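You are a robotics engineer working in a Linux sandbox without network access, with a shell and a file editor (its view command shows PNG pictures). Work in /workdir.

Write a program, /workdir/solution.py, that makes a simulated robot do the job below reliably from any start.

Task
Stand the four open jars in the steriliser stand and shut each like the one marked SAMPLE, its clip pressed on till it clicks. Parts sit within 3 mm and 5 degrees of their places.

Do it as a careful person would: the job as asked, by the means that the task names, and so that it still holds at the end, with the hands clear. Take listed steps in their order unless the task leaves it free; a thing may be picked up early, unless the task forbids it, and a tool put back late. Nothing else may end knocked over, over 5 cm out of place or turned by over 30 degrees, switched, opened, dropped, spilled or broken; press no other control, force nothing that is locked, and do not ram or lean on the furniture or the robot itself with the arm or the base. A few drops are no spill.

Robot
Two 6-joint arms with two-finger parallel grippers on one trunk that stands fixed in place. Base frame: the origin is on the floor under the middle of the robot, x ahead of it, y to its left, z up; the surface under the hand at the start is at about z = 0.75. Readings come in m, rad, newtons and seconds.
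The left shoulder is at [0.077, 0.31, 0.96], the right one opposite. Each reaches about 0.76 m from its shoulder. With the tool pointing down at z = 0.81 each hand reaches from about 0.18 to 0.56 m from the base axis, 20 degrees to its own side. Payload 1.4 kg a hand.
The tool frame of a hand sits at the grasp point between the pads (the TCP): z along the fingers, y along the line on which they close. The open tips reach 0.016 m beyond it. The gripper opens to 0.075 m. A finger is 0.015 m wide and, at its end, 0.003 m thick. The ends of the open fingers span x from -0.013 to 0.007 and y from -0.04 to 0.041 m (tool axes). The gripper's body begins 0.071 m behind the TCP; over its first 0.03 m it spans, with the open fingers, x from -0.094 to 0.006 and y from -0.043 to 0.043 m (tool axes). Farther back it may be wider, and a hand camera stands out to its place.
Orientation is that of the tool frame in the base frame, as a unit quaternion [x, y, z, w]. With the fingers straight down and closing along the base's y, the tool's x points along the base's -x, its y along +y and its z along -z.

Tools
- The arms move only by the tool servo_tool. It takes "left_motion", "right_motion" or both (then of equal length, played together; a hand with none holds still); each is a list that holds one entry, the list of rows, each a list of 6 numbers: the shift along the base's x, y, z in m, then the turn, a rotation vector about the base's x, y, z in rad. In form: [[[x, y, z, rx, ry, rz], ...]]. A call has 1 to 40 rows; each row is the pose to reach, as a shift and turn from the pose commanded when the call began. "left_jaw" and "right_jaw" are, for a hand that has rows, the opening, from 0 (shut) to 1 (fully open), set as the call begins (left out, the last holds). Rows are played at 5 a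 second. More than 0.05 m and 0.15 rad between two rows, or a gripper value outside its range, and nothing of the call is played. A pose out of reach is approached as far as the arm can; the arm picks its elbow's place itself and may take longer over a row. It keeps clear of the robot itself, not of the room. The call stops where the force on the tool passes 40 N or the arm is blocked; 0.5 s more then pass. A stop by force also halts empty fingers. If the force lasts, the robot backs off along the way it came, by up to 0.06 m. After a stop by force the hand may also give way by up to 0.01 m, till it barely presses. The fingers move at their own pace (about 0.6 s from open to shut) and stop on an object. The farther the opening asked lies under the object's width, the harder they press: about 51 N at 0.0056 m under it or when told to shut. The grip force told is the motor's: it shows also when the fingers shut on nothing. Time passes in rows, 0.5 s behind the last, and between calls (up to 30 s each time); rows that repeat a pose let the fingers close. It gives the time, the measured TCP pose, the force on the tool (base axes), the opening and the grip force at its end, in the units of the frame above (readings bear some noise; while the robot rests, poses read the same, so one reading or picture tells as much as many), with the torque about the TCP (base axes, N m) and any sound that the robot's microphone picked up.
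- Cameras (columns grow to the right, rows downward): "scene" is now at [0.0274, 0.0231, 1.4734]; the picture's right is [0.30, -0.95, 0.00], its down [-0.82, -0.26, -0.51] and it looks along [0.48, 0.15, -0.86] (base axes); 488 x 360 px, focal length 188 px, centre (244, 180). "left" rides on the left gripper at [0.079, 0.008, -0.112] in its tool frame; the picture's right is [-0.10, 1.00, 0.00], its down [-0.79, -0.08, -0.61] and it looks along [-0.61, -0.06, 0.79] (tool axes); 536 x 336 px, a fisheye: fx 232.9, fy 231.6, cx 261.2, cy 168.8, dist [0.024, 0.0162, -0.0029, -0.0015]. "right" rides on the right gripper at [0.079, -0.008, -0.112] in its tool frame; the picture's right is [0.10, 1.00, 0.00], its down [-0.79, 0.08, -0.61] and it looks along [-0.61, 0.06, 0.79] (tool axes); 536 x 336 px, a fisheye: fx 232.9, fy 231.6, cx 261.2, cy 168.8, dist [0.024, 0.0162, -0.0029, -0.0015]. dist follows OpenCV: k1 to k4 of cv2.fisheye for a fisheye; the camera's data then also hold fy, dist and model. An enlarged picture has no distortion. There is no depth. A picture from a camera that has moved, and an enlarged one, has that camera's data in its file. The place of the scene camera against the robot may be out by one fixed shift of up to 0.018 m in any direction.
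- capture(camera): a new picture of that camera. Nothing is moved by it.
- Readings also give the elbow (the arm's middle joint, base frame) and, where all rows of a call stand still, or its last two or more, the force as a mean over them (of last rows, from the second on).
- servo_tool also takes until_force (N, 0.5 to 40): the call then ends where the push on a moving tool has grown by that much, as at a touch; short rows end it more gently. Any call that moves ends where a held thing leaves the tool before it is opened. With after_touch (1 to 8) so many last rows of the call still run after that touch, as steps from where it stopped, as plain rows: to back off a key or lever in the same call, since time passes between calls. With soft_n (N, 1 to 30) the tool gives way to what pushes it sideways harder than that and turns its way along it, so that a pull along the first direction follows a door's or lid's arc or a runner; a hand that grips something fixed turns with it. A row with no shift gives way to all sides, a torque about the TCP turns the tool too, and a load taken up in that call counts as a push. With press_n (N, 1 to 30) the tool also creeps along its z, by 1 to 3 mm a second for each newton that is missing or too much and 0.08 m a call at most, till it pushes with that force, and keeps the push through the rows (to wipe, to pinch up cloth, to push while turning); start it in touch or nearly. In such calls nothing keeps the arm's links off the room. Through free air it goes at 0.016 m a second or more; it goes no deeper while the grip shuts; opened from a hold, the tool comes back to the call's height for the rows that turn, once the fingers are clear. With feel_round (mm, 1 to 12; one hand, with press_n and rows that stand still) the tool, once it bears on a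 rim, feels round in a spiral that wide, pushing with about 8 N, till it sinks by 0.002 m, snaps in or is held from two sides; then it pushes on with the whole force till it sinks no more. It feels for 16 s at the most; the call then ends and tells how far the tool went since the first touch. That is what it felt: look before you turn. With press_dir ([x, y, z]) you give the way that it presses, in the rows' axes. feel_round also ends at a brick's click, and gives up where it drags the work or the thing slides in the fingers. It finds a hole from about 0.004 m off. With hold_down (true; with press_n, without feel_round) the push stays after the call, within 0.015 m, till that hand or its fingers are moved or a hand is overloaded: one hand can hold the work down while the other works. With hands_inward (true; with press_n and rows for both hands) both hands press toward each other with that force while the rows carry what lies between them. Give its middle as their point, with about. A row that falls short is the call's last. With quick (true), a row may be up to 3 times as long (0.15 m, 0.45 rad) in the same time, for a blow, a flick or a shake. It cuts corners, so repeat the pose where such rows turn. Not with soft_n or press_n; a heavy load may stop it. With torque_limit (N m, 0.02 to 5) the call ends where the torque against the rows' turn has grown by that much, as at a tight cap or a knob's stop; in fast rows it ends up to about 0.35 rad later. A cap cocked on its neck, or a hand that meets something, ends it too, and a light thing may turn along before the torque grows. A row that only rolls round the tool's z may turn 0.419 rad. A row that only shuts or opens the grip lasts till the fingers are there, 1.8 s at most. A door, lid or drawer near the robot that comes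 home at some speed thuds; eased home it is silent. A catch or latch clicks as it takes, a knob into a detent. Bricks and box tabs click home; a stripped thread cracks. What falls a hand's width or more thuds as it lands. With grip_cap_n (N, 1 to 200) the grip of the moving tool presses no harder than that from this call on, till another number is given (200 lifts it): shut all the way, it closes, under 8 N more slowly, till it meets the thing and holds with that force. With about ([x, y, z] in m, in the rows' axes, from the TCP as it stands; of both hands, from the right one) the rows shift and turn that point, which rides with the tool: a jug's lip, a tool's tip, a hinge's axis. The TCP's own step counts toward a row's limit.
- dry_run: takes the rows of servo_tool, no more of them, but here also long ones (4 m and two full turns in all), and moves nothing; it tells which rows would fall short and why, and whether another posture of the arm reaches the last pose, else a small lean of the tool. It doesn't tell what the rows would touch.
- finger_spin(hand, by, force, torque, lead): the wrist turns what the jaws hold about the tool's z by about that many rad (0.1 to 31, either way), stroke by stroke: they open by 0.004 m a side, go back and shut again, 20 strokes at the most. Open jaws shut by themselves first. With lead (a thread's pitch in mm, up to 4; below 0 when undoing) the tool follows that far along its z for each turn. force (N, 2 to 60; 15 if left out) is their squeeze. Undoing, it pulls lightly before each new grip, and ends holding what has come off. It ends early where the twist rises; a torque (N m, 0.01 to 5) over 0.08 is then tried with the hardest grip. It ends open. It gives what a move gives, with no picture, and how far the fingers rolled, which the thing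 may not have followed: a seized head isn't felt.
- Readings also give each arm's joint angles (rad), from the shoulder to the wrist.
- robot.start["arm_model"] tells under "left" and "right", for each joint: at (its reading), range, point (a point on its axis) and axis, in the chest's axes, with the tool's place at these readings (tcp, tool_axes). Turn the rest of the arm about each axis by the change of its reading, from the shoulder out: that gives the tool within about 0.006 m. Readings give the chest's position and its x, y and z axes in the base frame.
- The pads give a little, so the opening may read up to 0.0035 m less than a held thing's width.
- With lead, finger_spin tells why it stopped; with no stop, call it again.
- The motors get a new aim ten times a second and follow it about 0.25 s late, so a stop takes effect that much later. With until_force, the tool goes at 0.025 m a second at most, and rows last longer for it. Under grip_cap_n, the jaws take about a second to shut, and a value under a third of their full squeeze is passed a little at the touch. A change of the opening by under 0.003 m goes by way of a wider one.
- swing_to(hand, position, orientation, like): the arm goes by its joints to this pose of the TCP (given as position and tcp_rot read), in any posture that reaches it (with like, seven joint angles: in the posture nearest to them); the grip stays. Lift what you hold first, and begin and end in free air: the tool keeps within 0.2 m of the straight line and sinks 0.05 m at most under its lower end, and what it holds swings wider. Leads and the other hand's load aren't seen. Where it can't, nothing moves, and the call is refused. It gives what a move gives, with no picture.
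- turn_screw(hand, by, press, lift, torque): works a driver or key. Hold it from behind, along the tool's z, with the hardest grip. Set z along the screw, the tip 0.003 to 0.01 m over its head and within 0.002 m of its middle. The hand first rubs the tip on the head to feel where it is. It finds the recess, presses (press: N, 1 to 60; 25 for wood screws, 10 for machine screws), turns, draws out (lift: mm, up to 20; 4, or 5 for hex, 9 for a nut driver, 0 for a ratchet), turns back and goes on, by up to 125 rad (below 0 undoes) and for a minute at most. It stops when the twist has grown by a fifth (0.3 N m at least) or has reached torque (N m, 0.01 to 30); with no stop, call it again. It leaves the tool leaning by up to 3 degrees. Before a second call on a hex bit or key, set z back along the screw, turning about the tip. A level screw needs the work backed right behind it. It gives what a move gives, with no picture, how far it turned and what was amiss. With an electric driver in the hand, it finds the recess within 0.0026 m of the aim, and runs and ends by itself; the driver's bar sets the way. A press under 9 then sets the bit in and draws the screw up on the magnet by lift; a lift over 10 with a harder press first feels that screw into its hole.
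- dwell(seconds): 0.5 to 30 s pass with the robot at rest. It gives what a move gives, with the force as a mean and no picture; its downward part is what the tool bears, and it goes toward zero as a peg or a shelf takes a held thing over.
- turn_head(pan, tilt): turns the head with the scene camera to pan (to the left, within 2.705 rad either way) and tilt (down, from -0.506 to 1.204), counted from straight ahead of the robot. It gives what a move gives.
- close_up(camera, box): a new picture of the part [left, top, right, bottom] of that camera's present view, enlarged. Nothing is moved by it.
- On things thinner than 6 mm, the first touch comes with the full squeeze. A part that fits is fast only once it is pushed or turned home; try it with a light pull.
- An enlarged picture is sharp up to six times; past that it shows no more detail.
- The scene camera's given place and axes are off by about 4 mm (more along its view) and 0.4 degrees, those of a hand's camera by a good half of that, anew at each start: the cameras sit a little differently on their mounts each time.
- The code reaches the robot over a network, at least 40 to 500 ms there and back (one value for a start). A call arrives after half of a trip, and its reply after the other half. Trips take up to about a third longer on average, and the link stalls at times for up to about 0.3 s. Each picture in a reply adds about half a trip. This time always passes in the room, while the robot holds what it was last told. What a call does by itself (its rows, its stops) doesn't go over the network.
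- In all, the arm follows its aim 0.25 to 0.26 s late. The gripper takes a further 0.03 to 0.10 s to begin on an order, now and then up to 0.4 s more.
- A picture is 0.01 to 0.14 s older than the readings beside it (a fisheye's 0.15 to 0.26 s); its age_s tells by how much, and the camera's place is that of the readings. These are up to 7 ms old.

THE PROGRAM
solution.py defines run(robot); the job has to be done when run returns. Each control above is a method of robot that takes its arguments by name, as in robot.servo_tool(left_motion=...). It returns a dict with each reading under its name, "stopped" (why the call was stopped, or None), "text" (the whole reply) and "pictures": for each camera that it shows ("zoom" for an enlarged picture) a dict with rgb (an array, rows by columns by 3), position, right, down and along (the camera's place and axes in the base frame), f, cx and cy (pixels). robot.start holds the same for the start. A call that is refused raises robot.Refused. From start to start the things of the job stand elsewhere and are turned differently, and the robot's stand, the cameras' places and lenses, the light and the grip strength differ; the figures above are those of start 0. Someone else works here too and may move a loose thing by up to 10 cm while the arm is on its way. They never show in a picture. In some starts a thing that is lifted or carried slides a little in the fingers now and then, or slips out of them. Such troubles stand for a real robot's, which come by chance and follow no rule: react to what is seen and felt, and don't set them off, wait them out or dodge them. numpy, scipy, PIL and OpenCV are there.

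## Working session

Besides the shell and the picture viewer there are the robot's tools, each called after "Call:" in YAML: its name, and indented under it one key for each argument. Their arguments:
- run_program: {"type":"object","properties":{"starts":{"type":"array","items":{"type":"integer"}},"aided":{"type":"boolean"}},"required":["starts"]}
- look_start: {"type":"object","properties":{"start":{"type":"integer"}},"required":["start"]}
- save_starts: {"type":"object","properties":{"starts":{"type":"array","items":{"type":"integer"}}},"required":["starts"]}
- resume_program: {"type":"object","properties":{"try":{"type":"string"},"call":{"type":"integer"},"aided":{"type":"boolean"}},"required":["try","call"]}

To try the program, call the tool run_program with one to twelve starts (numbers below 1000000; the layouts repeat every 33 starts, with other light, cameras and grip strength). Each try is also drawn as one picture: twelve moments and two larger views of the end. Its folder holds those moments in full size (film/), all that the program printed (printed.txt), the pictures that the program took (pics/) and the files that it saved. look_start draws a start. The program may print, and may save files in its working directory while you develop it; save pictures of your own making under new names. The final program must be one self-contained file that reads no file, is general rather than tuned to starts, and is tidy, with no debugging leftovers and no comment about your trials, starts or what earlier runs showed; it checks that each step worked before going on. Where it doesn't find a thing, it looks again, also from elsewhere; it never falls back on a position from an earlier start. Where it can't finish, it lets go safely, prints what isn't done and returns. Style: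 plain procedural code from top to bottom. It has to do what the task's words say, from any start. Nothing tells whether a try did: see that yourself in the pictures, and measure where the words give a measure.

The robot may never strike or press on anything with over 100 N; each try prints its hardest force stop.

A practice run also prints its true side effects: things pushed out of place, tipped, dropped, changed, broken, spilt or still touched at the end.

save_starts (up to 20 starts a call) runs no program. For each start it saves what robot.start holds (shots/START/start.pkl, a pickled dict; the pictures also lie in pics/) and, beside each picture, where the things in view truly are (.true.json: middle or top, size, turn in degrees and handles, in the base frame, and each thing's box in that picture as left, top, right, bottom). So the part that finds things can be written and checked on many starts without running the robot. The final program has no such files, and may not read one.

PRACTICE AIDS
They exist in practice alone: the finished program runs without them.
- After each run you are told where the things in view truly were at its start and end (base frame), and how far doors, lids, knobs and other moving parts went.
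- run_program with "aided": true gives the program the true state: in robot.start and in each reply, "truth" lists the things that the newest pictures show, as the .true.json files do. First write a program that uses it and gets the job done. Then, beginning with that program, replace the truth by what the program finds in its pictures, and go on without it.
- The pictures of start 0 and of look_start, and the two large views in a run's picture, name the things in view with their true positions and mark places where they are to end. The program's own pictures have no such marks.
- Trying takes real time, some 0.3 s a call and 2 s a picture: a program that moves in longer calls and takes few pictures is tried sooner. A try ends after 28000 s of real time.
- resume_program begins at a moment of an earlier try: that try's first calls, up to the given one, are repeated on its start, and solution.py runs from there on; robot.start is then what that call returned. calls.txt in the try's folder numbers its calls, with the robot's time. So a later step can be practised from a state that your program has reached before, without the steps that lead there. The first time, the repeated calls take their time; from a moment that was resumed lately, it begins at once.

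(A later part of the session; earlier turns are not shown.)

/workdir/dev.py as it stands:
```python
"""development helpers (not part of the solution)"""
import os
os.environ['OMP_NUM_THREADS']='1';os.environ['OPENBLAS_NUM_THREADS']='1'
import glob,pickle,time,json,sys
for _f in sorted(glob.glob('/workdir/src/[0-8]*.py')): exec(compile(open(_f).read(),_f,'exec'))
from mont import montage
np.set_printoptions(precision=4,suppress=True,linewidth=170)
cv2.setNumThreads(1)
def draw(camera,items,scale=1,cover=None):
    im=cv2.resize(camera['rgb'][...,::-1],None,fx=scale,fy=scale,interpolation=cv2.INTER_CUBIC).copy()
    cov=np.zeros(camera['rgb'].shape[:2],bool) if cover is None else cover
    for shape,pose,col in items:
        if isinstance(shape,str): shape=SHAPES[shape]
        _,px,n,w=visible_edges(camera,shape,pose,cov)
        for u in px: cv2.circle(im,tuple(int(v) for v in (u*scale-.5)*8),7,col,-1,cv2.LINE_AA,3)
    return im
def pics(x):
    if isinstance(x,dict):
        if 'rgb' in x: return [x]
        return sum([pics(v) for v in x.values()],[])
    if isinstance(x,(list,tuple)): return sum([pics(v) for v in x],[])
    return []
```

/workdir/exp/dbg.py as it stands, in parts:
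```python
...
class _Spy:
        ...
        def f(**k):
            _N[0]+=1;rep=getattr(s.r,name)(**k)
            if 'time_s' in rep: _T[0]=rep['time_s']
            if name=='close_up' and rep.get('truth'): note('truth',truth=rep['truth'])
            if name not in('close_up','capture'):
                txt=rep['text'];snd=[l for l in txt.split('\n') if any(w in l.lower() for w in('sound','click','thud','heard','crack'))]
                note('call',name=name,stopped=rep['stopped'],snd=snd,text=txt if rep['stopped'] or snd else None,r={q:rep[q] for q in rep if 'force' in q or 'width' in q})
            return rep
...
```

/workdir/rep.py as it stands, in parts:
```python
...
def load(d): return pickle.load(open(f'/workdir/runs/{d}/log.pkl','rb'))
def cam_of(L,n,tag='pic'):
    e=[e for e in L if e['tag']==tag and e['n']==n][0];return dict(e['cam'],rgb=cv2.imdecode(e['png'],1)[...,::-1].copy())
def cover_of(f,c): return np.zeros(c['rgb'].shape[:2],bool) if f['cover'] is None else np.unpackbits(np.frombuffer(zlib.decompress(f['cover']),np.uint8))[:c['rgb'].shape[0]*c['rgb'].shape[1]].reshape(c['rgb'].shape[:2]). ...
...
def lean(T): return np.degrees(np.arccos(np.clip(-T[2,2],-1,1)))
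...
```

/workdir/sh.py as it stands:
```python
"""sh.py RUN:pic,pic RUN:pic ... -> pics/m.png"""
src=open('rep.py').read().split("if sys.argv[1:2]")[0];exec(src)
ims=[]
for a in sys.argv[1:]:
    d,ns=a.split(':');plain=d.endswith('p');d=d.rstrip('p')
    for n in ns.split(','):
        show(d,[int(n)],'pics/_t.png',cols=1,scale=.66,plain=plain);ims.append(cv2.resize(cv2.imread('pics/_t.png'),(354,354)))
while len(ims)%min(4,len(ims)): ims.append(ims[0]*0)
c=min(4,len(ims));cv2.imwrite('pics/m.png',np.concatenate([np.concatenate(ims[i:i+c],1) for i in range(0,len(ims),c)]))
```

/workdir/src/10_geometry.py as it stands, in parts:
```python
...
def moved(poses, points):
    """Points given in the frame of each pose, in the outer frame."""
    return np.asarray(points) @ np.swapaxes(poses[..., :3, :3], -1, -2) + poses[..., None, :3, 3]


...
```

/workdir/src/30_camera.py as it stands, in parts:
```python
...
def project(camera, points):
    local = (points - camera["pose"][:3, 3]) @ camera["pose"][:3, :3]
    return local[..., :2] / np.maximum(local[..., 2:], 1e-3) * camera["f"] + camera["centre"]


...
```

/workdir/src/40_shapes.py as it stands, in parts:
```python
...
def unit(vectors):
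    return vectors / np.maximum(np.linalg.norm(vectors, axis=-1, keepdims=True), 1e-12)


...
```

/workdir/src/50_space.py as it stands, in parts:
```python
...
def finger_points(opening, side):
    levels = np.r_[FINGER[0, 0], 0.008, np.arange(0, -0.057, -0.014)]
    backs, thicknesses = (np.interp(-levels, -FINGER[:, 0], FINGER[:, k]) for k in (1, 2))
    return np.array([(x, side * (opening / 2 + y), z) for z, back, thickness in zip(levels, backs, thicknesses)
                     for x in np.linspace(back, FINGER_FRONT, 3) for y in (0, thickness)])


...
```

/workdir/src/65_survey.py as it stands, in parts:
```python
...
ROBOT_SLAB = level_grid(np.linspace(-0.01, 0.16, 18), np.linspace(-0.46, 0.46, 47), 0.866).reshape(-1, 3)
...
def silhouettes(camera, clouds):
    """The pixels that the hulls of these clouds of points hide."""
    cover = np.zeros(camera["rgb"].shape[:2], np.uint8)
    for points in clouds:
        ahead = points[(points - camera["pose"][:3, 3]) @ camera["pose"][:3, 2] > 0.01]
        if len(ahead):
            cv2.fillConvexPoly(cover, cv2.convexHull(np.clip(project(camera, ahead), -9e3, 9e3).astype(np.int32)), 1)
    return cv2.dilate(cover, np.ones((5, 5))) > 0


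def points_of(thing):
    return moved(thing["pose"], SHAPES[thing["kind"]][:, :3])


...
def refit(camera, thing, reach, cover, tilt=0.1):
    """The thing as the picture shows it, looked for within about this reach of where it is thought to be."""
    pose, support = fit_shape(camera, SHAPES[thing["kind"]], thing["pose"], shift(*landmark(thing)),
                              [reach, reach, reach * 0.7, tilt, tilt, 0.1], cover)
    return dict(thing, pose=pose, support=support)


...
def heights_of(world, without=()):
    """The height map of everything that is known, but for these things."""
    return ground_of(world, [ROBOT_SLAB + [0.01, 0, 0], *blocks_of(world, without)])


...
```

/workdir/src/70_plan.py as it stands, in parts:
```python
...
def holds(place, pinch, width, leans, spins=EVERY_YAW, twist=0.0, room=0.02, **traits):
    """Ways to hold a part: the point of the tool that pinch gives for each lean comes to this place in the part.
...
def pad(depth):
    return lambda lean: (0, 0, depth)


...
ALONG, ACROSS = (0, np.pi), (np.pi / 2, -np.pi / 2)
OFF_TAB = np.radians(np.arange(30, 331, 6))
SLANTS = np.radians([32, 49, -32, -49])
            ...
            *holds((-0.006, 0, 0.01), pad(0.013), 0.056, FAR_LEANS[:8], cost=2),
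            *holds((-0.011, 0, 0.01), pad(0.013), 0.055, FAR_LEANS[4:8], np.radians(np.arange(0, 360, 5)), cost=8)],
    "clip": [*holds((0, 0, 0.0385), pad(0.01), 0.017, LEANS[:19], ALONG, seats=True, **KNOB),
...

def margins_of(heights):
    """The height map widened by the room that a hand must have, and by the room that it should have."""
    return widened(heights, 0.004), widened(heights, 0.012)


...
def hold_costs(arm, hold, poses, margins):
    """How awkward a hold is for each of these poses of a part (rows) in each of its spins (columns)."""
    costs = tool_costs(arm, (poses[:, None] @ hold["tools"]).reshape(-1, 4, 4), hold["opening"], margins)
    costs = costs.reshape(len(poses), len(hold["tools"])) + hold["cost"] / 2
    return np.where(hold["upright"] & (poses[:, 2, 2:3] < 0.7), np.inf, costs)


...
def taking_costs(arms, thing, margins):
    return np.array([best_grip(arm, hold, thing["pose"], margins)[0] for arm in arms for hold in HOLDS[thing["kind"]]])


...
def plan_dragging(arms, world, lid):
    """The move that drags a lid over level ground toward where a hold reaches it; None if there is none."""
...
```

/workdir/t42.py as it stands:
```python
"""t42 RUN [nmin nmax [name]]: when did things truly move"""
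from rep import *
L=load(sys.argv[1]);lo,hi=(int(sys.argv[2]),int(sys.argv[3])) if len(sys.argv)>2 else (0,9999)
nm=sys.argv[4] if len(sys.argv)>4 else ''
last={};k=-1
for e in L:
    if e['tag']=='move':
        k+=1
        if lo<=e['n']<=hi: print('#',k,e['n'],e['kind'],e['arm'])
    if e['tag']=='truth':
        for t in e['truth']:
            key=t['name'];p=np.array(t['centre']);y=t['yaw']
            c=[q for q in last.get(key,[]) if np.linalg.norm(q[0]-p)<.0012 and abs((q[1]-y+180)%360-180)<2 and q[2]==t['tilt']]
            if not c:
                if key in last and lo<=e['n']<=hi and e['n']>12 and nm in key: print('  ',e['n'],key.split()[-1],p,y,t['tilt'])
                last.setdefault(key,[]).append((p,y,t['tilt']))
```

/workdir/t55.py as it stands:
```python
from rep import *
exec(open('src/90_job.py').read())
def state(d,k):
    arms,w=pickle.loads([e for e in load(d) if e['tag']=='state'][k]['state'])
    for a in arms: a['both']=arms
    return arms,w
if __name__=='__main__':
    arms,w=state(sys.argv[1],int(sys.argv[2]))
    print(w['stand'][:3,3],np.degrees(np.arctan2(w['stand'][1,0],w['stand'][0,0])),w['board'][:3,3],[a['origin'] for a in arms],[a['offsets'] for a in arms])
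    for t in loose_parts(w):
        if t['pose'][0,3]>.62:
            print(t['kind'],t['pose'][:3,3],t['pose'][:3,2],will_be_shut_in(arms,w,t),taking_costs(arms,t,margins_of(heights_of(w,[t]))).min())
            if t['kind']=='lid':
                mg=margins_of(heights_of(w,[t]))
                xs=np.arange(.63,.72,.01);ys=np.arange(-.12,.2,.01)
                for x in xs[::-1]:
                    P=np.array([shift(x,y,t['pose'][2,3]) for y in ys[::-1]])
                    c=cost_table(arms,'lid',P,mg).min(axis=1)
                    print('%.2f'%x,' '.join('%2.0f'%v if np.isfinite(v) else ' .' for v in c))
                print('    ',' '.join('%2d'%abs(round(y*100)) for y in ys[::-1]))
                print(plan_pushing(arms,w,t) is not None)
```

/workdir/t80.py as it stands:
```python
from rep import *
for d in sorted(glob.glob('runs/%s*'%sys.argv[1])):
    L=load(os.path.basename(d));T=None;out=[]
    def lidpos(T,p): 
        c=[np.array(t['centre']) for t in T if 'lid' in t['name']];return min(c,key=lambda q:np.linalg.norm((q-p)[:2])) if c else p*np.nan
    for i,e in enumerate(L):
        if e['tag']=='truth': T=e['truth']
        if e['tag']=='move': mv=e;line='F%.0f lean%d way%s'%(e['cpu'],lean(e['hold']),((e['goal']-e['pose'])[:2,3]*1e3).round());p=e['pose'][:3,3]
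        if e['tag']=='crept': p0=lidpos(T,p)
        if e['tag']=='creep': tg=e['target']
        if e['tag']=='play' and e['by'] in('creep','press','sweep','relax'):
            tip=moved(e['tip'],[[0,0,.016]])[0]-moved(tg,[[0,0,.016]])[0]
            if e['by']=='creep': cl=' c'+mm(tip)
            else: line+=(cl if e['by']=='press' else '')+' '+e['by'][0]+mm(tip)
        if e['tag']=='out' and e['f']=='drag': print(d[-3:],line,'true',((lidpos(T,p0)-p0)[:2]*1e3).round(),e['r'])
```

View /workdir/pics/m.png

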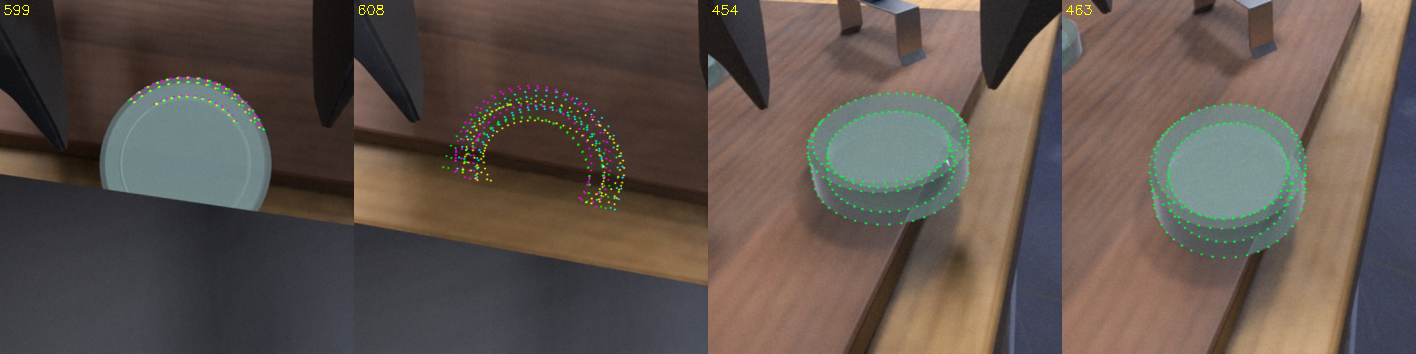

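```bash
cd /workdir; python3 - <<'E'
p='src/65_survey.py';s=open(p).read()
s=s.replace('''        ahead = points[(points - camera["pose"][:3, 3]) @ camera["pose"][:3, 2] > 0.01]
        if len(ahead):
            cv2.fillConvexPoly(cover, cv2.convexHull(np.clip(project(camera, ahead), -9e3, 9e3).astype(np.int32)), 1)
''','''        ahead = points[unit(points - camera["pose"][:3, 3]) @ camera["pose"][:3, 2] > 0.2]
        if len(ahead):
            cv2.fillConvexPoly(cover, cv2.convexHull(project(camera, ahead).astype(np.int32)), 1)
''')
open(p,'w').write(s)
E
grep -n "def unit" -A3 src/*.py; python3 - <<'E'
from rep import *
L=load('042_start164');n=599
c=cam_of(L,n);f=[e for e in L if e['tag']=='fit' and e['pic']==n][0];c['pose']=f['campose']
cover=silhouettes(c,[ROBOT_SLAB]);print(cover.mean(),cover_of(f,c).mean());a=refit(c,{'kind':'lid','pose':f['guess']},.005,cover);print(a['support'],a['pose'][:3,3],f['pose'][:3,3])
E
python3 rep.py b 042_start179 x;python3 rep.py b 042_start166 x; python3 rep.py b 042_start176 x; python3 rep.py 042_start179 0 0 1| cut -c1-200; python3 rep.py 042_start180 15 15 1| cut -c1-200 | tail -42
```

```text
src/40_shapes.py:3:def unit(vectors):
src/40_shapes.py-4-    return vectors / np.maximum(np.linalg.norm(vectors, axis=-1, keepdims=True), 1e-12)
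src/40_shapes.py-5-
src/40_shapes.py-6-
0.43525840944531075 0.7690604811762085
0.653027293361428 [ 0.2116 -0.1584  0.7684] [ 0.2144 -0.1585  0.7642]
042_start179 t2217 [4, 4, 4, 4] loose [] | 0 Ll40~[99 stopped in row 4 (left hand): the force on the tool passed its limit a ]|1 Ll60~|2 Ll55~|3 Ll50~|4 Ll55~|5 Ll55~|6 Ll50~|7 Ll50~|8 Ll40~|9 Ll42~|10 Jl20 re 0.6|11 Jl15 1.0|12 Jl30 0.7|13 Jl40 0.7|14 Rl20 1.6|15 Rl15 1.5|16 Rl5 0.7|17 Rl25 1.4|18 Ll25 2.2|19 Ll15 0.7|20 Ll15 1.4|21 Ll25 1.7|22 Cl25 1.2|23 Cl30 1.4|24 Cr30 1.2|25 Cr48~|26 Cl5 1.9 moves 27
042_start166 t1653 [4, 4, 4, 4] loose [] | 0 Jl54~|1 Lr45~|2 Jl30 1.1|3 Jl20 1.5|4 Jl15 0.7|5 Jl15 0.4|6 Rl30 0.5|7 Rl20 0.4|8 Rl10 0.9|9 Rl5 1.5|10 Ll30 1.3|11 Ll25 0.1|12 Lr20 1.4|13 Lr50~|14 Ll5 NOTAKE|15 Ll10 0.9|16 Cr42 0.7|17 Cr5~|18 Cl25 0.4|19 Cr25 1.5|20 Cr52~|21 Cl10 0.3 moves 22
042_start176 t1712 [4, 4, 4, 4] loose ['ring'] | 0 Jl130~|1 Jl20 0.4|2 Jl15 0.6|3 Jl40 0.3|4 Jl60 0.2|5 Rl20 re 0.7|6 Rl15 NOTAKE|7 Rl15 1.2|8 Rl5 0.4|9 Rl30 NOTAKE|10 Rl62 NOTAKE|11 Rl40 0.9|12 Ll20 0.9|13 Ll15 1.6|14 Ll10 1.0|15 Ll40 0.7|16 Cl25 2.3|17 Cr0~|18 Cl20 2.2|19 Cr40~|20 Cl5 0.7|21 Cl58~|22 Cl5 1.0 moves 23
  play 1 travel 15 (181.3 482.6 1001.5) [ 11. -25.  17.  19.  -9.  13.] w75.1 0.0
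  play 3 arrive 15 (180.1 480.1 1000.4) [ 10.  18.  13. -21. -21.  17.] w75.1 0.0
  play 4 travel 17 (180.1 -486.1 999.6) [-10. -28.  19.  21.  19.  13.] w75.1 0.0
  play 6 arrive 15 (179.9 -480.2 1001.7) [ 11.  19.  17. -25. -22.  13.] w75.1 0.0
  play 16 travel 18 (417.3 175.2 934.6) [ -8.  19. -17. -26.  17.   3.] w75.1 0.0
  play 18 arrive 15 (419.5 177.7 930.0) [  7.  25.  11. -20. -18.  19.] w75.1 0.0
  play 19 hand_view 1 (419.8 177.6 929.8) [  6.  25.   9. -17. -16.  19.] w75.1 0.0
  fit20 mount_by_fingertips None 0.95 (-1.2 2.0 4.5|0.0 0.0 0.0)
  play 21 hand_view 1 (419.7 177.7 929.6) [  6.  25.   9. -18. -16.  19.] w75.1 0.0
  play 23 travel 8 (416.5 183.4 938.5) [  2. -29. -16.  16.  -5.   5.] w75.1 0.0
  play 24 travel 13 (308.9 112.9 940.7) [-10. -23.  17. -14.  23.  19.] w75.1 0.0
  play 26 arrive 15 (310.1 111.6 932.0) [  9.  15.  22. -27. -19.  15.] w75.1 0.0
  play 27 hand_view 1 (310.0 111.7 931.7) [  9.  15.  21. -26. -19.  14.] w75.1 0.0
  play 29 travel 8 (309.1 112.9 937.6) [  1. -29. -21.  21.  -2.   3.] w75.1 0.0
  play 30 travel 20 (371.1 304.6 935.4) [  8. -17.  11. -18. -21. -17.] w75.1 0.0
  play 32 arrive 15 (371.9 305.2 929.2) [  7.  23.  11. -16. -22.  12.] w75.1 0.0
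  play 33 hand_view 1 (372.0 305.2 929.1) [  7.  23.  11. -15. -22.  12.] w75.1 0.0
  play 35 travel 8 (371.5 304.7 939.3) [  2. -26. -23.  23.  -4.   2.] w75.1 0.0
  play 36 travel 19 (459.2 61.8 939.7) [ -9.  27. -19.  20.  24.  22.] w75.1 0.0
  play 38 arrive 15 (460.2 62.5 932.2) [  6.  35.   8. -17. -17.  15.] w75.1 0.0
  play 39 hand_view 1 (460.3 62.4 932.1) [  6.  35.   7. -15. -16.  15.] w75.1 0.0
  play 41 travel 8 (459.1 62.3 934.7) [  2.  21. -32.  27.  -4.   0.] w75.1 0.0
  play 42 travel 18 (525.1 251.8 938.3) [  7.   8. -14.  14. -22. -21.] w75.1 0.0
  play 44 arrive 15 (522.9 250.8 927.6) [  9.  27.   9. -21. -17.  17.] w75.1 0.0
  play 45 hand_view 1 (523.4 250.9 927.6) [  8.  27.   8. -18. -15.  15.] w75.1 0.0
   calibrate True
  play 47 travel 8 (523.7 250.3 937.9) [  1.  25. -19.  19.  -2.   3.] w75.1 0.0
  play 48 travel 24 (181.7 481.1 1000.1) [ 12. -22.  14.  23.  16.  13.] w75.1 0.0
  play 50 arrive 15 (180.3 480.5 1000.5) [  7.  18.  13. -20. -17.  16.] w75.1 0.0
  play 51 travel 24 (376.8 27.3 933.3) [  9.  30. -30.   5. -18.   3.] w75.1 0.0
  play 53 arrive 15 (381.4 28.9 928.8) [  8.  21.  19. -28. -20.  16.] w75.1 0.0
  play 54 hand_view 1 (381.6 28.6 928.0) [  8.  21.  16. -25. -18.  14.] w75.1 0.0
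  fit55 mount_by_fingertips None 0.85 (-1.8 0.5 -2.4|0.0 0.0 0.0)
  play 56 hand_view 1 (381.5 28.6 927.8) [  7.  21.  16. -25. -18.  14.] w75.1 0.0
  play 58 travel 8 (380.2 29.4 940.3) [  1.  11. -17.  22.  -5.   0.] w75.1 0.0
  play 59 travel 14 (506.9 15.8 938.2) [ -8.  31. -27. -19.  23.  18.] w75.1 0.0
  play 61 arrive 15 (506.8 16.4 923.5) [  9.  30.  -1. -14. -22.  13.] w75.1 0.0
  play 62 hand_view 1 (506.5 16.6 923.2) [  8.  29.  -1. -14. -21.  13.] w75.1 0.0
  play 64 travel 8 (508.3 14.4 942.8) [  2.  29. -22.  23.  -4.  -0.] w75.1 0.0
  play 65 travel 19 (308.7 98.2 943.1) [  6. -40.  19. -23. -20. -14.] w75.1 0.0
  play 67 arrive 15 (310.0 97.9 926.2) [ 10.  20.  21. -29. -22.  18.] w75.1 0.0
  play 68 hand_view 1 (310.7 98.7 925.3) [  9.  20.  16. -20. -20.  16.] w75.1 0.0
  play 70 travel 8 (311.4 98.6 934.3) [  2. -25. -24.  24.  -3.   1.] w75.1 0.0
  play 71 travel 10 (410.0 57.5 941.4) [ -9. -38.  22. -28.  21.  22.] w75.1 0.0
  play 73 arrive 15 (409.6 57.0 926.3) [  7.  28.  14. -21. -15.  17.] w75.1 0.0
  play 74 hand_view 1 (409.5 56.9 925.5) [  7.  27.  13. -21. -16.  15.] w75.1 0.0
  play 76 travel 8 (410.2 56.5 936.5) [  2. -39. -21.  22.  -3.   1.] w75.1 0.0
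  play 77 travel 13 (354.9 2.8 939.9) [-11. -35.  21.  22.  26.  19.] w75.1 0.0
  play 79 arrive 15 (352.7 1.7 927.8) [  6.  27.  12. -17. -17.  18.] w75.1 0.0
  play 80 hand_view 1 (352.7 1.7 927.6) [  6.  26.  12. -17. -17.  18.] w75.1 0.0
   calibrate True
  play 82 travel 8 (351.6 0.1 937.4) [  1. -30. -27.  24.  -2.   2.] w75.1 0.0
  play 83 travel 25 (181.2 -483.0 1002.8) [ -5. -18.  10.  24. -19. -19.] w75.1 0.0
  play 85 arrive 15 (179.9 -480.3 1001.6) [ 11.  15.  20. -26. -22.  16.] w75.1 0.0

#0 n91 t177 lid left 40° [689.  32. 751.]->[679.  71. 751.] rest cost 22.0 cpu 9
  play 92 travel 31 (645.6 48.8 902.0) [ -7.  37. -13. -20.  18. -19.] w0.0 0.0
  play 94 arrive 26 (668.9 35.7 818.1) [  8.  38.   7. -21. -19.  19.] w0.0 0.0
  play 95 hand_view 1 (668.9 35.8 817.8) [  8.  38.   7. -20. -20.  19.] w0.0 0.0
  fit96 refit lid 0.66 (1.0 0.2 0.4|-2.2 2.0 -0.3)
  creep (3.3 1.7 -32.8) (2.2 -0.5 -3.0) (-1.5 0.1 -2.0) rot [0.6 0.8 0.8]
  !! 99 stopped in row 4 (left hand): the force on the tool passed its limit at 40 N (the readings are from after the stop); the commanded pose is now the measured one []
  play 99 press 4 (671.2 37.4 768.8) [0. 0. 0. 0. 0. 0.] w0.0 -3.0
  play 100 sweep 16 (655.3 60.2 764.9) [ 28. -19.  26.  80.  33.  12.] w0.0 -3.0
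  play 101 relax 4 (653.9 58.7 766.9) [  2.  -6.   9. -21.   3.   3.] w0.0 0.0
  play 102 rise 8 (653.5 58.2 811.8) [  1. -41.   4.   6.  -1. -12.] w0.0 0.0
  play 103 hand_view 1 (653.0 58.2 811.7) [  1. -41.   4.   3.  -1. -12.] w0.0 0.0
  fit104 refit lid 0.09 (8.4 0.7 1.3|0.4 1.7 0.1)
   drag False
  play 105 travel 19 (621.0 75.5 894.7) [ -2.  -1.   1. -40.   2.   3.] w0.0 0.0
  play 106 travel 31 (174.3 483.8 994.6) [-34. -12. -17.  46.  12.  57.] w0.0 0.0
  play 108 arrive 15 (180.1 481.3 1001.4) [  8.  18.  16. -22. -24.  15.] w0.0 0.0
  creep (-0.5 -0.5 -28.8) (0.4 -0.0 -9.2) (-0.3 -0.4 -3.2) (0.6 -0.2 1.7) rot [ 0.7 -0.5 -0.1]
  creep (0.6 -0.2 -2.3) (0.2 -0.0 -0.6) rot [ 0.8 -0.5  0. ]
   lower True
  play 750 press 4 (419.9 249.0 818.3) [  7.  70.  45.  84. -22.  10.] w16.8 -4
  play 751 relax 6 (421.2 250.1 822.6) [ 3. -6. -1.  5. -2. -0.] w16.8 0.0
  play 752 set_jaws 5 (421.2 250.2 822.7) [ 3. -6. -0.  5. -2. -0.] w21.7 0.0
  play 753 set_jaws 5 (421.3 250.3 822.8) [ 3. -6. -0.  5. -2. -0.] w16.8 0.0
  !! 754 stopped in row 6 (right hand): the arm was blocked; the commanded pose is now the measured one []
  play 754 press 6 (422.6 251.8 822.4) [0. 0. 0. 0. 0. 0.] w16.8 -6
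  play 755 relax 4 (422.5 252.3 823.1) [  1. -11.   1.  -0.  -0.  -1.] w16.8 0.0
  play 756 set_jaws 5 (422.4 252.4 823.0) [  1. -11.   1.  -0.  -0.  -1.] w21.7 0.0
  play 757 set_jaws 5 (422.3 252.3 823.0) [  1. -11.   0.  -1.  -0.  -1.] w16.8 0.0
   press_home False
  play 758 hand_view 1 (422.3 252.2 823.0) [  0. -11.   0.  -1.   2.  -1.] w16.8 0.0
  fit759 stack_foot None 0.68 (0.3 0.8 3.6|0.0 0.0 0.0)
   clip_offset [-0.0003 -0.0008  0.0544]
  play 760 rise 7 (421.9 251.5 830.5) [  1. -50.   1.  12.  -0.  -2.] w16.8 0.0
  play 761 rise 8 (420.3 248.6 879.0) [  2. -48.   1.   1.  -2. -11.] w16.8 0.0
  play 762 travel 8 (418.6 246.5 881.9) [  1. -45. -24.  17.  -0.  -1.] w16.8 0.0
  play 763 travel 7 (416.0 246.9 871.4) [-14.  23. -33.  14.  26. -15.] w16.8 0.0
  play 765 arrive 16 (422.0 250.2 869.2) [ 10.  27.  15. -21. -20.  16.] w16.8 0.0
  play 766 hand_view 1 (422.1 250.0 868.9) [ 10.  27.  14. -21. -20.  12.] w16.8 0.0
  holes 767 None
  fit767 held_part clip 0.81 (-1.4 -2.2 -0.3|-1.2 0.9 0.3)
  fit767 stack_foot None 0.43 (0.3 1.4 2.7|0.0 0.0 0.0)
  creep (0.9 2.7 -15.7) (1.2 2.2 2.0) (-0.3 -0.5 -1.4) rot [-0.2  0.6  0.4]
  creep (-0.3 -0.5 -29.9) (-0.4 -1.6 -12.5) (1.0 1.0 1.8) (0.5 0.9 0.8) (0.8 0.7 0.8) rot [ 1.2 -0.3  0.5]
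  creep (0.8 0.7 -3.2) (-0.1 -1.7 -2.5) (-0.3 -1.7 -2.2) rot [0.7 0.1 0.5]
   lower True
  !! 776 None ['heard: snap']
  play 776 press 4 (420.4 251.8 818.9) [  8.  69.  48.  79. -22.  16.] w16.8 -4
  play 777 relax 6 (421.8 252.7 823.2) [ 3. -7. -1.  4. -1.  1.] w16.8 0.0
   press_home True
  play 778 set_jaws 5 (421.7 252.8 823.3) [ 2. -7. -1.  4. -0.  1.] w36.7 0.0
  play 779 rise 8 (417.9 245.1 919.0) [  2. -40.   2.  20.  -2.  -7.] w36.7 0.0
  play 780 hand_view 1 (417.9 245.1 919.1) [  2. -40.   2.  20.  -2.  -7.] w36.7 0.0
  holes 781 None
  fit781 stack_foot None 0.38 (-0.2 -0.3 5.3|0.0 0.0 0.0)
  put True (422.3 252.0 824.0) (0.7 -0.7 5.3)
  play 782 travel 8 (417.0 243.9 935.1) [  1. -43. -19.  13.  -1.  -0.] w36.7 0.0
  play 783 travel 32 (181.4 -478.6 1001.9) [ -9. -18.  14.  19. -16. -12.] w36.7 0.0
  play 785 arrive 15 (180.3 -481.6 1001.3) [ 12.  12.  20. -19. -19.  12.] w36.7 0.0
```

```bash
cd /workdir; python3 t80.py 042_start179; python3 t80.py 042_start166; python3 rep.py 042_start179 0 9 | grep '^#'; python3 t42.py 042_start179 80 420 lid | grep -v '^#'; python3 rep.py 042_start176 9 11 | cut -c1-200;  python3 t42.py 042_start176 400 600 ring
```

```text
179 F9 lean40 way[-10.  39.] c(1.6 -0.3 2.1) p(-1.0 -0.3 -14.6) s(-18.7 22.8 -19.7) r(-20.2 21.3 -17.8) true [65. -6.] False
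179 F7 lean59 way[-35.  20.] c(0.2 -0.9 2.7) p(-2.4 -0.5 -6.1) s(-52.9 22.7 -18.6) r(-53.1 21.6 -18.3) true [-13.   5.] True
179 F7 lean54 way[-35.  20.] c(0.1 -0.9 1.5) p(-1.7 -0.6 -6.7) s(-50.5 21.5 -18.7) r(-50.4 20.5 -18.8) true [-3.  1.] False
179 F7 lean50 way[-39.  10.] c(0.1 0.4 -0.1) p(-1.6 1.5 -6.4) s(-53.8 15.9 -18.8) r(-53.6 15.7 -18.9) true [0. 0.] False
179 F7 lean54 way[-35.  20.] c(-0.6 -0.0 -2.7) p(-2.3 -0.2 -7.1) s(-52.3 22.8 -18.6) r(-52.2 22.2 -18.5) true [-2.  1.] False
179 F5 lean54 way[-28.  28.] c(0.8 -0.5 2.0) p(-1.1 -0.5 -6.8) s(-42.8 30.2 -18.5) r(-42.9 29.3 -18.6) true [-1.  1.] False
179 F8 lean50 way[-28.  28.] c(-0.0 0.7 0.3) p(-1.9 1.2 -6.4) s(-45.1 30.7 -18.7) r(-46.1 28.2 -18.9) true [0. 0.] False
179 F7 lean50 way[-39.  10.] c(0.5 0.2 0.1) p(-0.5 0.2 -6.9) s(-43.8 14.2 -4.4) r(-42.5 15.0 -3.8) true [-30.  12.] True
179 F8 lean40 way[-35.  20.] c(0.1 1.0 0.7) p(-2.3 1.6 -6.7) s(-40.2 19.1 -4.6) r(-40.2 17.7 -4.1) true [-35.  17.] True
166 F7 lean45 way[-15. -26.] c(-0.7 0.1 0.3) p(-2.2 -0.3 -7.2) s(-17.5 -25.0 -5.9) r(-17.3 -23.4 -4.9) true [-11. -15.] True
#0 n91 t177 lid left 40° [689.  32. 751.]->[679.  71. 751.] rest cost 22.0 cpu 9
#1 n114 t257 lid left 59° [755.  26. 751.]->[720.  46. 751.] rest cost 31.7 cpu 7
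#2 n147 t337 lid left 54° [742.  30. 752.]->[707.  50. 752.] rest cost 27.4 cpu 7
#3 n170 t394 lid left 50° [739.  31. 753.]->[701.  41. 753.] rest cost 29.0 cpu 7
#4 n194 t452 lid left 54° [739.  30. 753.]->[704.  50. 753.] rest cost 30.1 cpu 7
#5 n217 t508 lid left 54° [738.  33. 753.]->[709.  61. 753.] rest cost 28.1 cpu 5
#6 n240 t564 lid left 50° [737.  33. 753.]->[708.  61. 753.] rest cost 30.6 cpu 8
#7 n263 t620 lid left 50° [735.  33. 753.]->[696.  43. 753.] rest cost 29.5 cpu 7
#8 n287 t682 lid left 40° [707.  44. 753.]->[672.  64. 753.] rest cost 23.9 cpu 8
#9 n310 t741 lid left 42° [671.  61. 753.]->[376. -89. 762.] rest cost 8.0 cpu 5
   104 lid [0.757 0.021 0.757] -180.0 0
   137 lid [0.744 0.026 0.757] -179.0 0
   160 lid [0.741 0.027 0.757] -179.0 0
   207 lid [0.739 0.028 0.757] -178.0 0
   230 lid [0.738 0.029 0.757] -178.0 0
   277 lid [0.708 0.041 0.757] -177.0 0
   300 lid [0.673 0.058 0.757] -175.0 0
   335 lid [ 0.376 -0.09   0.799] 158.0 3
   345 lid [ 0.382 -0.095  0.769] 158.0 0

#9 n437 t799 ring left 29° [603. 548. 776.]->[464. 222. 830.] SEAT cost 2.0 cpu 0
  fit442 refit ring 0.86 (-1.6 2.7 0.4|0.6 -0.4 -1.3)
  creep (-0.5 3.4 -29.7) (-0.9 -0.3 -9.2) (-0.1 0.4 1.0) rot [ 0.4 -0.5 -0.6]
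  creep (-0.1 0.4 -4.5) (0.2 0.5 -2.1) (-3.3 -1.0 -2.7) rot [ 0.1  0.2 -0.6]
  fit451 refit ring 0.23 (4.0 0.2 2.3|0.3 7.0 -1.1)
  took False 17.0

#10 n461 t839 ring left 62° [596. 546. 795.]->[464. 222. 830.] SEAT cost 9.8 cpu 3
  fit466 refit ring 0.61 (1.4 1.6 1.9|-0.3 4.4 0.3)
  took False 17.0

#11 n476 t866 ring left 40° [566. 551. 776.]->[464. 222. 830.] SEAT cost 3.6 cpu 0
  fit481 refit ring 0.88 (-1.9 2.2 0.5|1.1 -0.0 -2.0)
  creep (-1.6 4.5 -29.1) (0.7 0.8 -6.0) (-1.3 0.2 -3.0) (0.1 -0.8 -0.7) rot [ 0.4 -0.  -1.3]
  creep (0.1 -0.8 -6.2) (2.1 1.0 2.2) rot [ 0.8 -0.8 -1.2]
  fit492 refit ring 0.87 (-0.4 -0.1 0.1|-0.1 0.0 1.5)
  creep (-0.4 -0.2 -28.8) (-0.0 0.8 -8.0) (0.4 0.5 -1.4) rot [ 0.1 -0.1 -0.1]
  creep (0.4 0.5 -6.9) (-0.4 0.5 -0.9) rot [ 0.2  0.  -0.2]
  took True 4.5
  holes 503 (-0.2 0.2 -0.1|0.1 -0.2 0.1)
  fit503 held_part ring 0.87 (-2.2 1.4 0.3|-1.0 2.4 -3.4)
  fit503 stack_foot None 0.61 (0.6 0.2 0.1|0.0 0.0 0.0)
  holes 509 (0.3 0.1 0.4|0.1 -0.2 0.1)
  fit509 held_part ring 0.87 (0.2 0.0 -0.2|0.3 -0.2 -0.4)
  fit509 stack_foot None 0.59 (-0.1 0.1 0.2|0.0 0.0 0.0)
  creep (0.3 -0.1 -20.1) (1.6 0.2 -8.3) (-0.7 0.5 -1.4) rot [ 0.6  1.1 -1. ]
   lower True
  holes 515 (0.6 -1.1 0.9|0.1 -0.3 -0.1)
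  fit515 stack_foot None 0.55 (0.1 -0.1 0.1|0.0 0.0 0.0)
  fit515 refit ring 0.88 (0.3 -0.1 -0.3|0.2 -0.3 2.4)
  put True (465.0 222.0 829.3) (0.9 0.0 -0.2)
   416 ring [0.463 0.124 0.863] 128.0 171
   422 ring [0.462 0.125 0.867] 127.0 177
   428 ring [0.463 0.126 0.831] 128.0 180
# 9 437 ring left
   451 ring [0.565 0.55  0.777] 65.0 0
# 10 461 ring left
# 11 476 ring left
   503 ring [0.46  0.223 0.867] -5.0 1
   509 ring [0.462 0.222 0.864] -2.0 4
   515 ring [0.463 0.221 0.831] 1.0 0
# 12 524 lid left
# 13 559 lid left
# 14 596 lid left
```

```bash
cd /workdir; cat > t83.py <<'E'
from rep import *
for d in sorted(sum([glob.glob('runs/%s*'%p) for p in sys.argv[1:]],[])):
    d=os.path.basename(d)
    try: L=load(d)
    except: continue
    k=-1;seq=None
    for e in L:
        if e['tag']=='move': k+=1;mv=e;seq=[]
        if seq is None: continue
        if e['tag']=='truth':
            c=[np.array(t['centre']) for t in e['truth'] if mv['kind']==t['name'].split()[-1]]
            if c: q=min(c,key=lambda q:np.linalg.norm((q-mv['pose'][:3,3])[:2]));seq.append(((q-mv['pose'][:3,3])[:2]*1e3).round())
        if e['tag']=='creep': seq.append('creep')
        if e['tag']=='took':
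            if not e['ok'] and any(not isinstance(s,str) and np.linalg.norm(s)>35 for s in seq): print(d,k,mv['kind'],round(lean(mv['hold'])),(mv['pose'][:3,3]*1e3).round(),*seq)
            seq=None
E
python3 t83.py 033 037 039 042; python3 sh.py 042_start179:96,104 040_start160:96,104
```

```text
033_start132 2 jar 10 [274. 338. 762.] [ 49. -48.]
033_start147 1 jar 5 [271. 292. 762.] [46.  5.]
033_start148 26 jar 50 [170. 172. 887.] [59. -0.]
033_start148 27 jar 100 [228. 210. 791.] [  1. -38.]
033_start149 1 jar 0 [433. 320. 762.] [ 50. -29.]
037_start141 15 lid 40 [ 472. -170.  762.] [-12. -56.]
037_start155 15 clip 25 [233. -21. 763.] [224.  23.]
037_start156 1 jar 10 [335. 228. 762.] [-19. -48.]
039_start163 1 jar 20 [280.  60. 763.] [31. 52.]
039_start164 16 clip 42 [554.   6. 758.] [-96. 106.]
039_start169 19 clip 50 [320. 403. 783.] [-11. -70.]
042_start164 1 jar 5 [319. 434. 763.] [81.  8.]
042_start164 13 lid 30 [ 214. -156.  762.] [-3. -3.] creep [150. 269.]
042_start166 14 lid 5 [354. 244. 767.] [ 41. -62.]
042_start173 1 jar 40 [508. 159. 800.] [-40.   9.]
042_start176 6 ring 15 [379. 540. 776.] [-1. -1.] creep creep [ 75. -13.]
042_start176 9 ring 30 [603. 548. 776.] [-1. -1.] creep creep [-38.   2.]Traceback (most recent call last):
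  File "/workdir/sh.py", line 7, in <module>
    show(d,[int(n)],'pics/_t.png',cols=1,scale=.66,plain=plain);ims.append(cv2.resize(cv2.imread('pics/_t.png'),(354,354)))
    ~~~~^^^^^^^^^^^^^^^^^^^^^^^^^^^^^^^^^^^^^^^^^^^^^^^^^^^^^^^
  File "<string>", line 13, in show
  File "<string>", line 6, in cam_of
IndexError: list index out of range
```

```bash
cd /workdir; python3 - <<'E'
from rep import *
for d in ['042_start179','042_start166','040_start160','040_start34','040_start166','040_start67']:
  L=load(d);k=0
  for e in L:
    if e['tag']=='move': mv=e
    if e['tag']=='creep': tg=e['target']
    if e['tag']=='fit' and e['by']=='refit': ft=e
    if e['tag']=='play' and e['by']=='press' and mv['kind']=='lid':
        pts=moved(e['tip'],np.r_[finger_points(0,1),finger_points(0,-1)]);low=pts[np.argsort(pts[:,2])[:2]].mean(0)
        h=mv['hold'];tw=round(np.degrees(np.arctan2(h[1,0],h[1,1]))) 
        lidp=tg@np.linalg.inv(h);c=mv['pose'][:3,3]
        print(d[-3:],round(lean(h)),'inset',(moved(h,[[0,0,.016]])[0,0]*1e3).round(),'twist',abs(h[1,0]).round(),'low-lid',((low-c)*1e3).round(),'r',(np.linalg.norm((low-c)[:2])*1e3).round(),'way',((mv['goal']-mv['pose'])[:2,3]*1e3).round(),e['joints'].round(2))
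E
```

```text
179 40 inset -8.0 twist 1.0 low-lid [-10.   6.   4.] r 11.0 way [-10.  39.] [-0.5   1.37  0.68  0.39  0.12 -1.4 ]
179 60 inset -8.0 twist 1.0 low-lid [-11.   6.  12.] r 13.0 way [-35.  20.] [-0.32  1.48  0.71 -0.1  -0.    1.58]
179 55 inset -8.0 twist 1.0 low-lid [-9.  9. 10.] r 12.0 way [-35.  20.] [-0.4   1.39  0.8  -0.   -0.14 -1.66]
179 50 inset -18.0 twist 1.0 low-lid [-21.  12.  10.] r 24.0 way [-39.  10.] [-0.32  1.37  0.77  0.13 -0.01  1.57]
179 55 inset -8.0 twist 1.0 low-lid [-8. 11. 10.] r 14.0 way [-35.  20.] [-0.39  1.37  0.84 -0.01 -0.18 -1.69]
179 55 inset -8.0 twist 1.0 low-lid [-11.   6.  10.] r 13.0 way [-28.  28.] [-0.47  1.42  0.73  0.02  0.1  -1.49]
179 50 inset -18.0 twist 1.0 low-lid [-21.  12.  10.] r 24.0 way [-28.  28.] [-0.31  1.35  0.81  0.11 -0.03  1.55]
179 50 inset -8.0 twist 1.0 low-lid [-6. 10. 10.] r 12.0 way [-39.  10.] [-0.39  1.41  0.69  0.18 -0.17 -1.7 ]
179 40 inset -8.0 twist 1.0 low-lid [-9. 13. 11.] r 16.0 way [-35.  20.] [-0.4   1.32  0.75  0.39 -0.14 -1.71]
166 45 inset -8.0 twist 1.0 low-lid [-13.  -1.  12.] r 13.0 way [-15. -26.] [ 0.35  1.3   0.88  0.24 -0.06 -1.65]
160 15 inset -8.0 twist 0.0 low-lid [-22. -11.   9.] r 25.0 way [-27.  14.] [ 0.58  0.75  1.57  0.58 -0.04 -0.09]
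160 10 inset -18.0 twist 1.0 low-lid [-17.  15.  19.] r 23.0 way [17. 25.] [ 0.77  0.17  2.47  0.49 -0.19  0.01]
160 30 inset -18.0 twist 1.0 low-lid [-25.   2.  13.] r 25.0 way [20. 22.] [ 0.65  1.1   1.08  0.51 -0.33  0.96]
160 40 inset -18.0 twist 1.0 low-lid [-22.   8.  13.] r 23.0 way [ -7. -29.] [-1.1   0.69  1.91  0.09  0.5  -0.85]
160 10 inset -18.0 twist 1.0 low-lid [18. -9. 13.] r 20.0 way [-22. -21.] [0.61 0.87 1.34 0.98 0.14 0.42]
t34 45 inset -8.0 twist 1.0 low-lid [-12.  -1.  11.] r 12.0 way [-15. -26.] [ 0.35  1.29  0.9   0.21 -0.06 -1.65]
t34 50 inset -8.0 twist 1.0 low-lid [-9.  7. 10.] r 11.0 way [-23.  19.] [-1.2   1.25  0.95  0.09  0.32 -1.24]
t34 20 inset -18.0 twist 0.0 low-lid [-22. -18.  10.] r 29.0 way [30.  4.] [ 1.04  0.92  1.24  0.74 -0.07 -0.23]
t34 45 inset -8.0 twist 1.0 low-lid [-8. 10. 12.] r 13.0 way [ 23. -19.] [-1.19  0.91  1.56 -0.08  0.3  -1.22]
t34 35 inset -18.0 twist 1.0 low-lid [-19.  13.  13.] r 24.0 way [-19. -23.] [-1.21  1.04  1.17  0.43  0.37 -0.94]
166 45 inset -8.0 twist 1.0 low-lid [-12.  -1.  12.] r 12.0 way [-15. -26.] [ 0.35  1.29  0.9   0.21 -0.06 -1.65]
166 10 inset -8.0 twist 0.0 low-lid [-22.  -2.  15.] r 22.0 way [-11. -28.] [ 0.01  0.52  1.95  0.6  -0.   -0.02]
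166 20 inset -18.0 twist 1.0 low-lid [-11.  20.  14.] r 23.0 way [17. 25.] [-0.94  1.05  1.04  0.71 -0.03  1.51]
166 35 inset -18.0 twist 1.0 low-lid [ -5. -25.  14.] r 25.0 way [26. 14.] [-0.29  0.87  1.49  1.06  0.57  0.35]
166 30 inset -18.0 twist 1.0 low-lid [-18.  14.  12.] r 23.0 way [14. 26.] [-1.18  1.06  1.07  0.58  0.31 -0.92]
t67 45 inset -8.0 twist 1.0 low-lid [-12.   0.  12.] r 12.0 way [-20. -35.] [ 0.36  1.3   0.88  0.23 -0.07 -1.64]
t67 20 inset -18.0 twist 1.0 low-lid [  1. -25.  16.] r 25.0 way [30.  0.] [ 0.03  0.62  1.84  0.75  0.35 -0.04]
t67 20 inset -18.0 twist 1.0 low-lid [-10.  22.  13.] r 24.0 way [-11. -28.] [-1.09  1.05  1.03  0.72  0.   -1.5 ]
t67 20 inset -18.0 twist 1.0 low-lid [  2. -24.  14.] r 24.0 way [ 27. -13.] [-0.15  0.83  1.47  1.05  0.32  0.42]
t67 50 inset -8.0 twist 1.0 low-lid [-8. 13. 11.] r 15.0 way [ 8. 29.] [-1.2   0.93  1.6  -0.23  0.29 -1.26]
```

```bash
cd /workdir; cat > t84.py <<'E'
from t55 import *
arms,w=state('036_start12',0);arm=arms[1]
lid=max([t for t in w['things'] if t['kind']=='lid'],key=lambda t:t['pose'][0,3]);print(lid['pose'][:3,3],arm['origin'],arm['offsets'])
smp=[t for t in w['things'] if t['kind']=='sample'][0];P=points_of(smp);print(P.min(0),P.max(0))
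mg=margins_of(heights_of(w,[lid]));res=[]
for inset in (0,.008,.014):
  for twist in np.radians(np.arange(-180,180,15)):
    for h in holds((-inset,0,.021),pad(.016),0.,range(20,70,5),np.radians(np.arange(-60,61,5)),twist=twist,room=0.):
        c=hold_costs(arm,h,lid['pose'][None],mg)[0]
        for k in np.flatnonzero(np.isfinite(c)): res.append((round(c[k],1),inset,round(np.degrees(twist)),round(lean(h['tools'][0])),round(np.degrees(h['spins'][k]))))
print(len(res));print(sorted(res)[:25])
clip=max([t for t in w['things'] if t['kind']=='clip'],key=lambda t:t['pose'][0,3])
for t in w['things']:
    if t['pose'][0,3]>.7: print(t['kind'],t['pose'][:3,3],t['pose'][:3,2].round(2),taking_costs(arms,t,margins_of(heights_of(w,[t]))).min())
E
python3 t84.py; python3 rep.py b 027_start111 x; python3 t42.py 027_start111 0 9999 clip | grep -v '^#' | head -20
```

```text
[ 0.7496 -0.151   0.7504] [0. 0. 0.] [0. 0. 0. 0. 0. 0.]
[ 0.6052 -0.2522  0.7853] [ 0.6714 -0.1825  0.8807]
2
[(np.float64(6.0), 0, 105, 45, 10), (np.float64(6.2), 0, 90, 45, 15)]
clip [0.7213 0.1483 0.7574] [0.09 0.11 0.99] 7.8821128369604585
clip [0.7499 0.0466 0.7523] [ 0.   -0.01  1.  ] 7.811649005284617
lid [ 0.7496 -0.151   0.7504] [-0.01  0.    1.  ] inf
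jar [0.7369 0.2998 0.7501] [ 0. -0.  1.] 3.1119370383213294
027_start111 t1553 [4, 4, 2, 4] loose ['clip', 'lid'] | 0 Cl52~|1 Cl90~ NOTAKE|2 Jl30 0.5|3 Jl25 1.3|4 Jl10 0.8|5 Jl46 0.4|6 Rl30 re 1.8|7 Rl25 2.0|8 Rl10 0.6|9 Rl35 0.6|10 Ll30 SQ 0.7|11 Ll25 SQ 1.3|12 Ll20 1.3|13 Cl40 1.3|14 Cl30 0.6|15 Cl30 NOTAKE|16 Cr30~|17 Cl15 re 1.1 moves 18
   106 clip [ 0.407 -0.018  0.814] -165.0 2
   115 clip [ 0.414 -0.022  0.783] -164.0 0
   141 clip [0.74  0.043 0.771] -129.0 0
   642 clip [0.607 0.111 0.893] -151.0 4
   657 clip [0.609 0.112 0.84 ] -147.0 0
   681 clip [0.606 0.206 0.888] -61.0 3
   693 clip [0.609 0.209 0.84 ] -60.0 0
```

```bash
cd /workdir; python3 - <<'E'
p='src/70_plan.py';s=open(p).read()
a=s.index('DRAGS = ');b=s.index('def margins_of')
s=s[:a]+'''DRAGS = [hold for inset, cost in ((0, 1), (0.008, 0), (0.016, 4)) for twist in (0, *ACROSS)
         for hold in holds((-inset, 0, 0.021), pad(0.016), 0.0, range(20, 66, 5), FINE_YAWS, twist, 0.0, cost=cost)]


'''+s[b:]
s=s.replace('FAR_LEANS[4:8], np.radians(np.arange(0, 360, 5)), cost=8','FAR_LEANS[4:8], FINE_YAWS, cost=8')
s=s.replace('OFF_TAB = ','FINE_YAWS = np.radians(np.arange(0, 360, 5))\nOFF_TAB = ',1)
open(p,'w').write(s)
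E
cat > t85.py <<'E'
from t55 import *
import time
for d in ('027_start111','026_start78','023_start12'):
  try:
    arms,w=state(d,0)
    for a in arms: a.setdefault('misses',[])
    for t in w['things']: t.setdefault('missed',0)
    print(d,[(a['origin']*1e3).round() for a in arms],[np.degrees(a['offsets']).round(1) for a in arms])
    for t in w['things']:
        if t['pose'][0,3]>.7 and t['kind']!='jar' or t['kind']=='sample':
            if t['kind']=='sample': print(t['pose'][:3,3]);continue
            c=taking_costs(arms,t,margins_of(heights_of(w,[t]))).min();t0=time.time()
            m=plan_dragging(arms,w,t) if t['kind']=='lid' else None
            print(' ',t['kind'],t['pose'][:3,3].round(3),round(c,1),m and (m['arm']['name'],round(m['cost'],1),round(lean(m['hold']['tools'][0])),m['hold']['cost'],(m['goal']-t['pose'])[:3,3].round(3)),round(time.time()-t0,1))
  except Exception as x: print(d,repr(x))
E
python3 t85.py
```

```text
027_start111 [array([ 5., -7., -0.]), array([-15.,  -7.,   0.])] [array([-0.5,  0. ,  0.3,  2.3,  1.7, -0.4]), array([-0.4,  0.2,  0.1, -2.4,  0.2, -1.4])]
[ 0.6156 -0.2266  0.7862]
  clip [0.707 0.139 0.758] 7.8 None 0.0
  clip [0.738 0.037 0.751] 7.7 None 0.0
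  lid [ 0.733 -0.161  0.751] inf None 1.1
026_start78 [array([0., 0., 0.]), array([-20.,  -0.,  -0.])] [array([-0.5,  0. ,  0.2,  2.3,  1.7, -0.3]), array([-0.3,  0.2,  0.1, -2.4,  0.2, -1.4])]
[ 0.6112 -0.2187  0.7866]
  clip [0.703 0.146 0.758] 7.8 None 0.0
  clip [0.733 0.045 0.75 ] 8.3 None 0.0
  lid [ 0.729 -0.153  0.751] inf None 1.2
023_start12 [array([0., 0., 0.]), array([0., 0., 0.])] [array([0., 0., 0., 0., 0., 0.]), array([0., 0., 0., 0., 0., 0.])]
```

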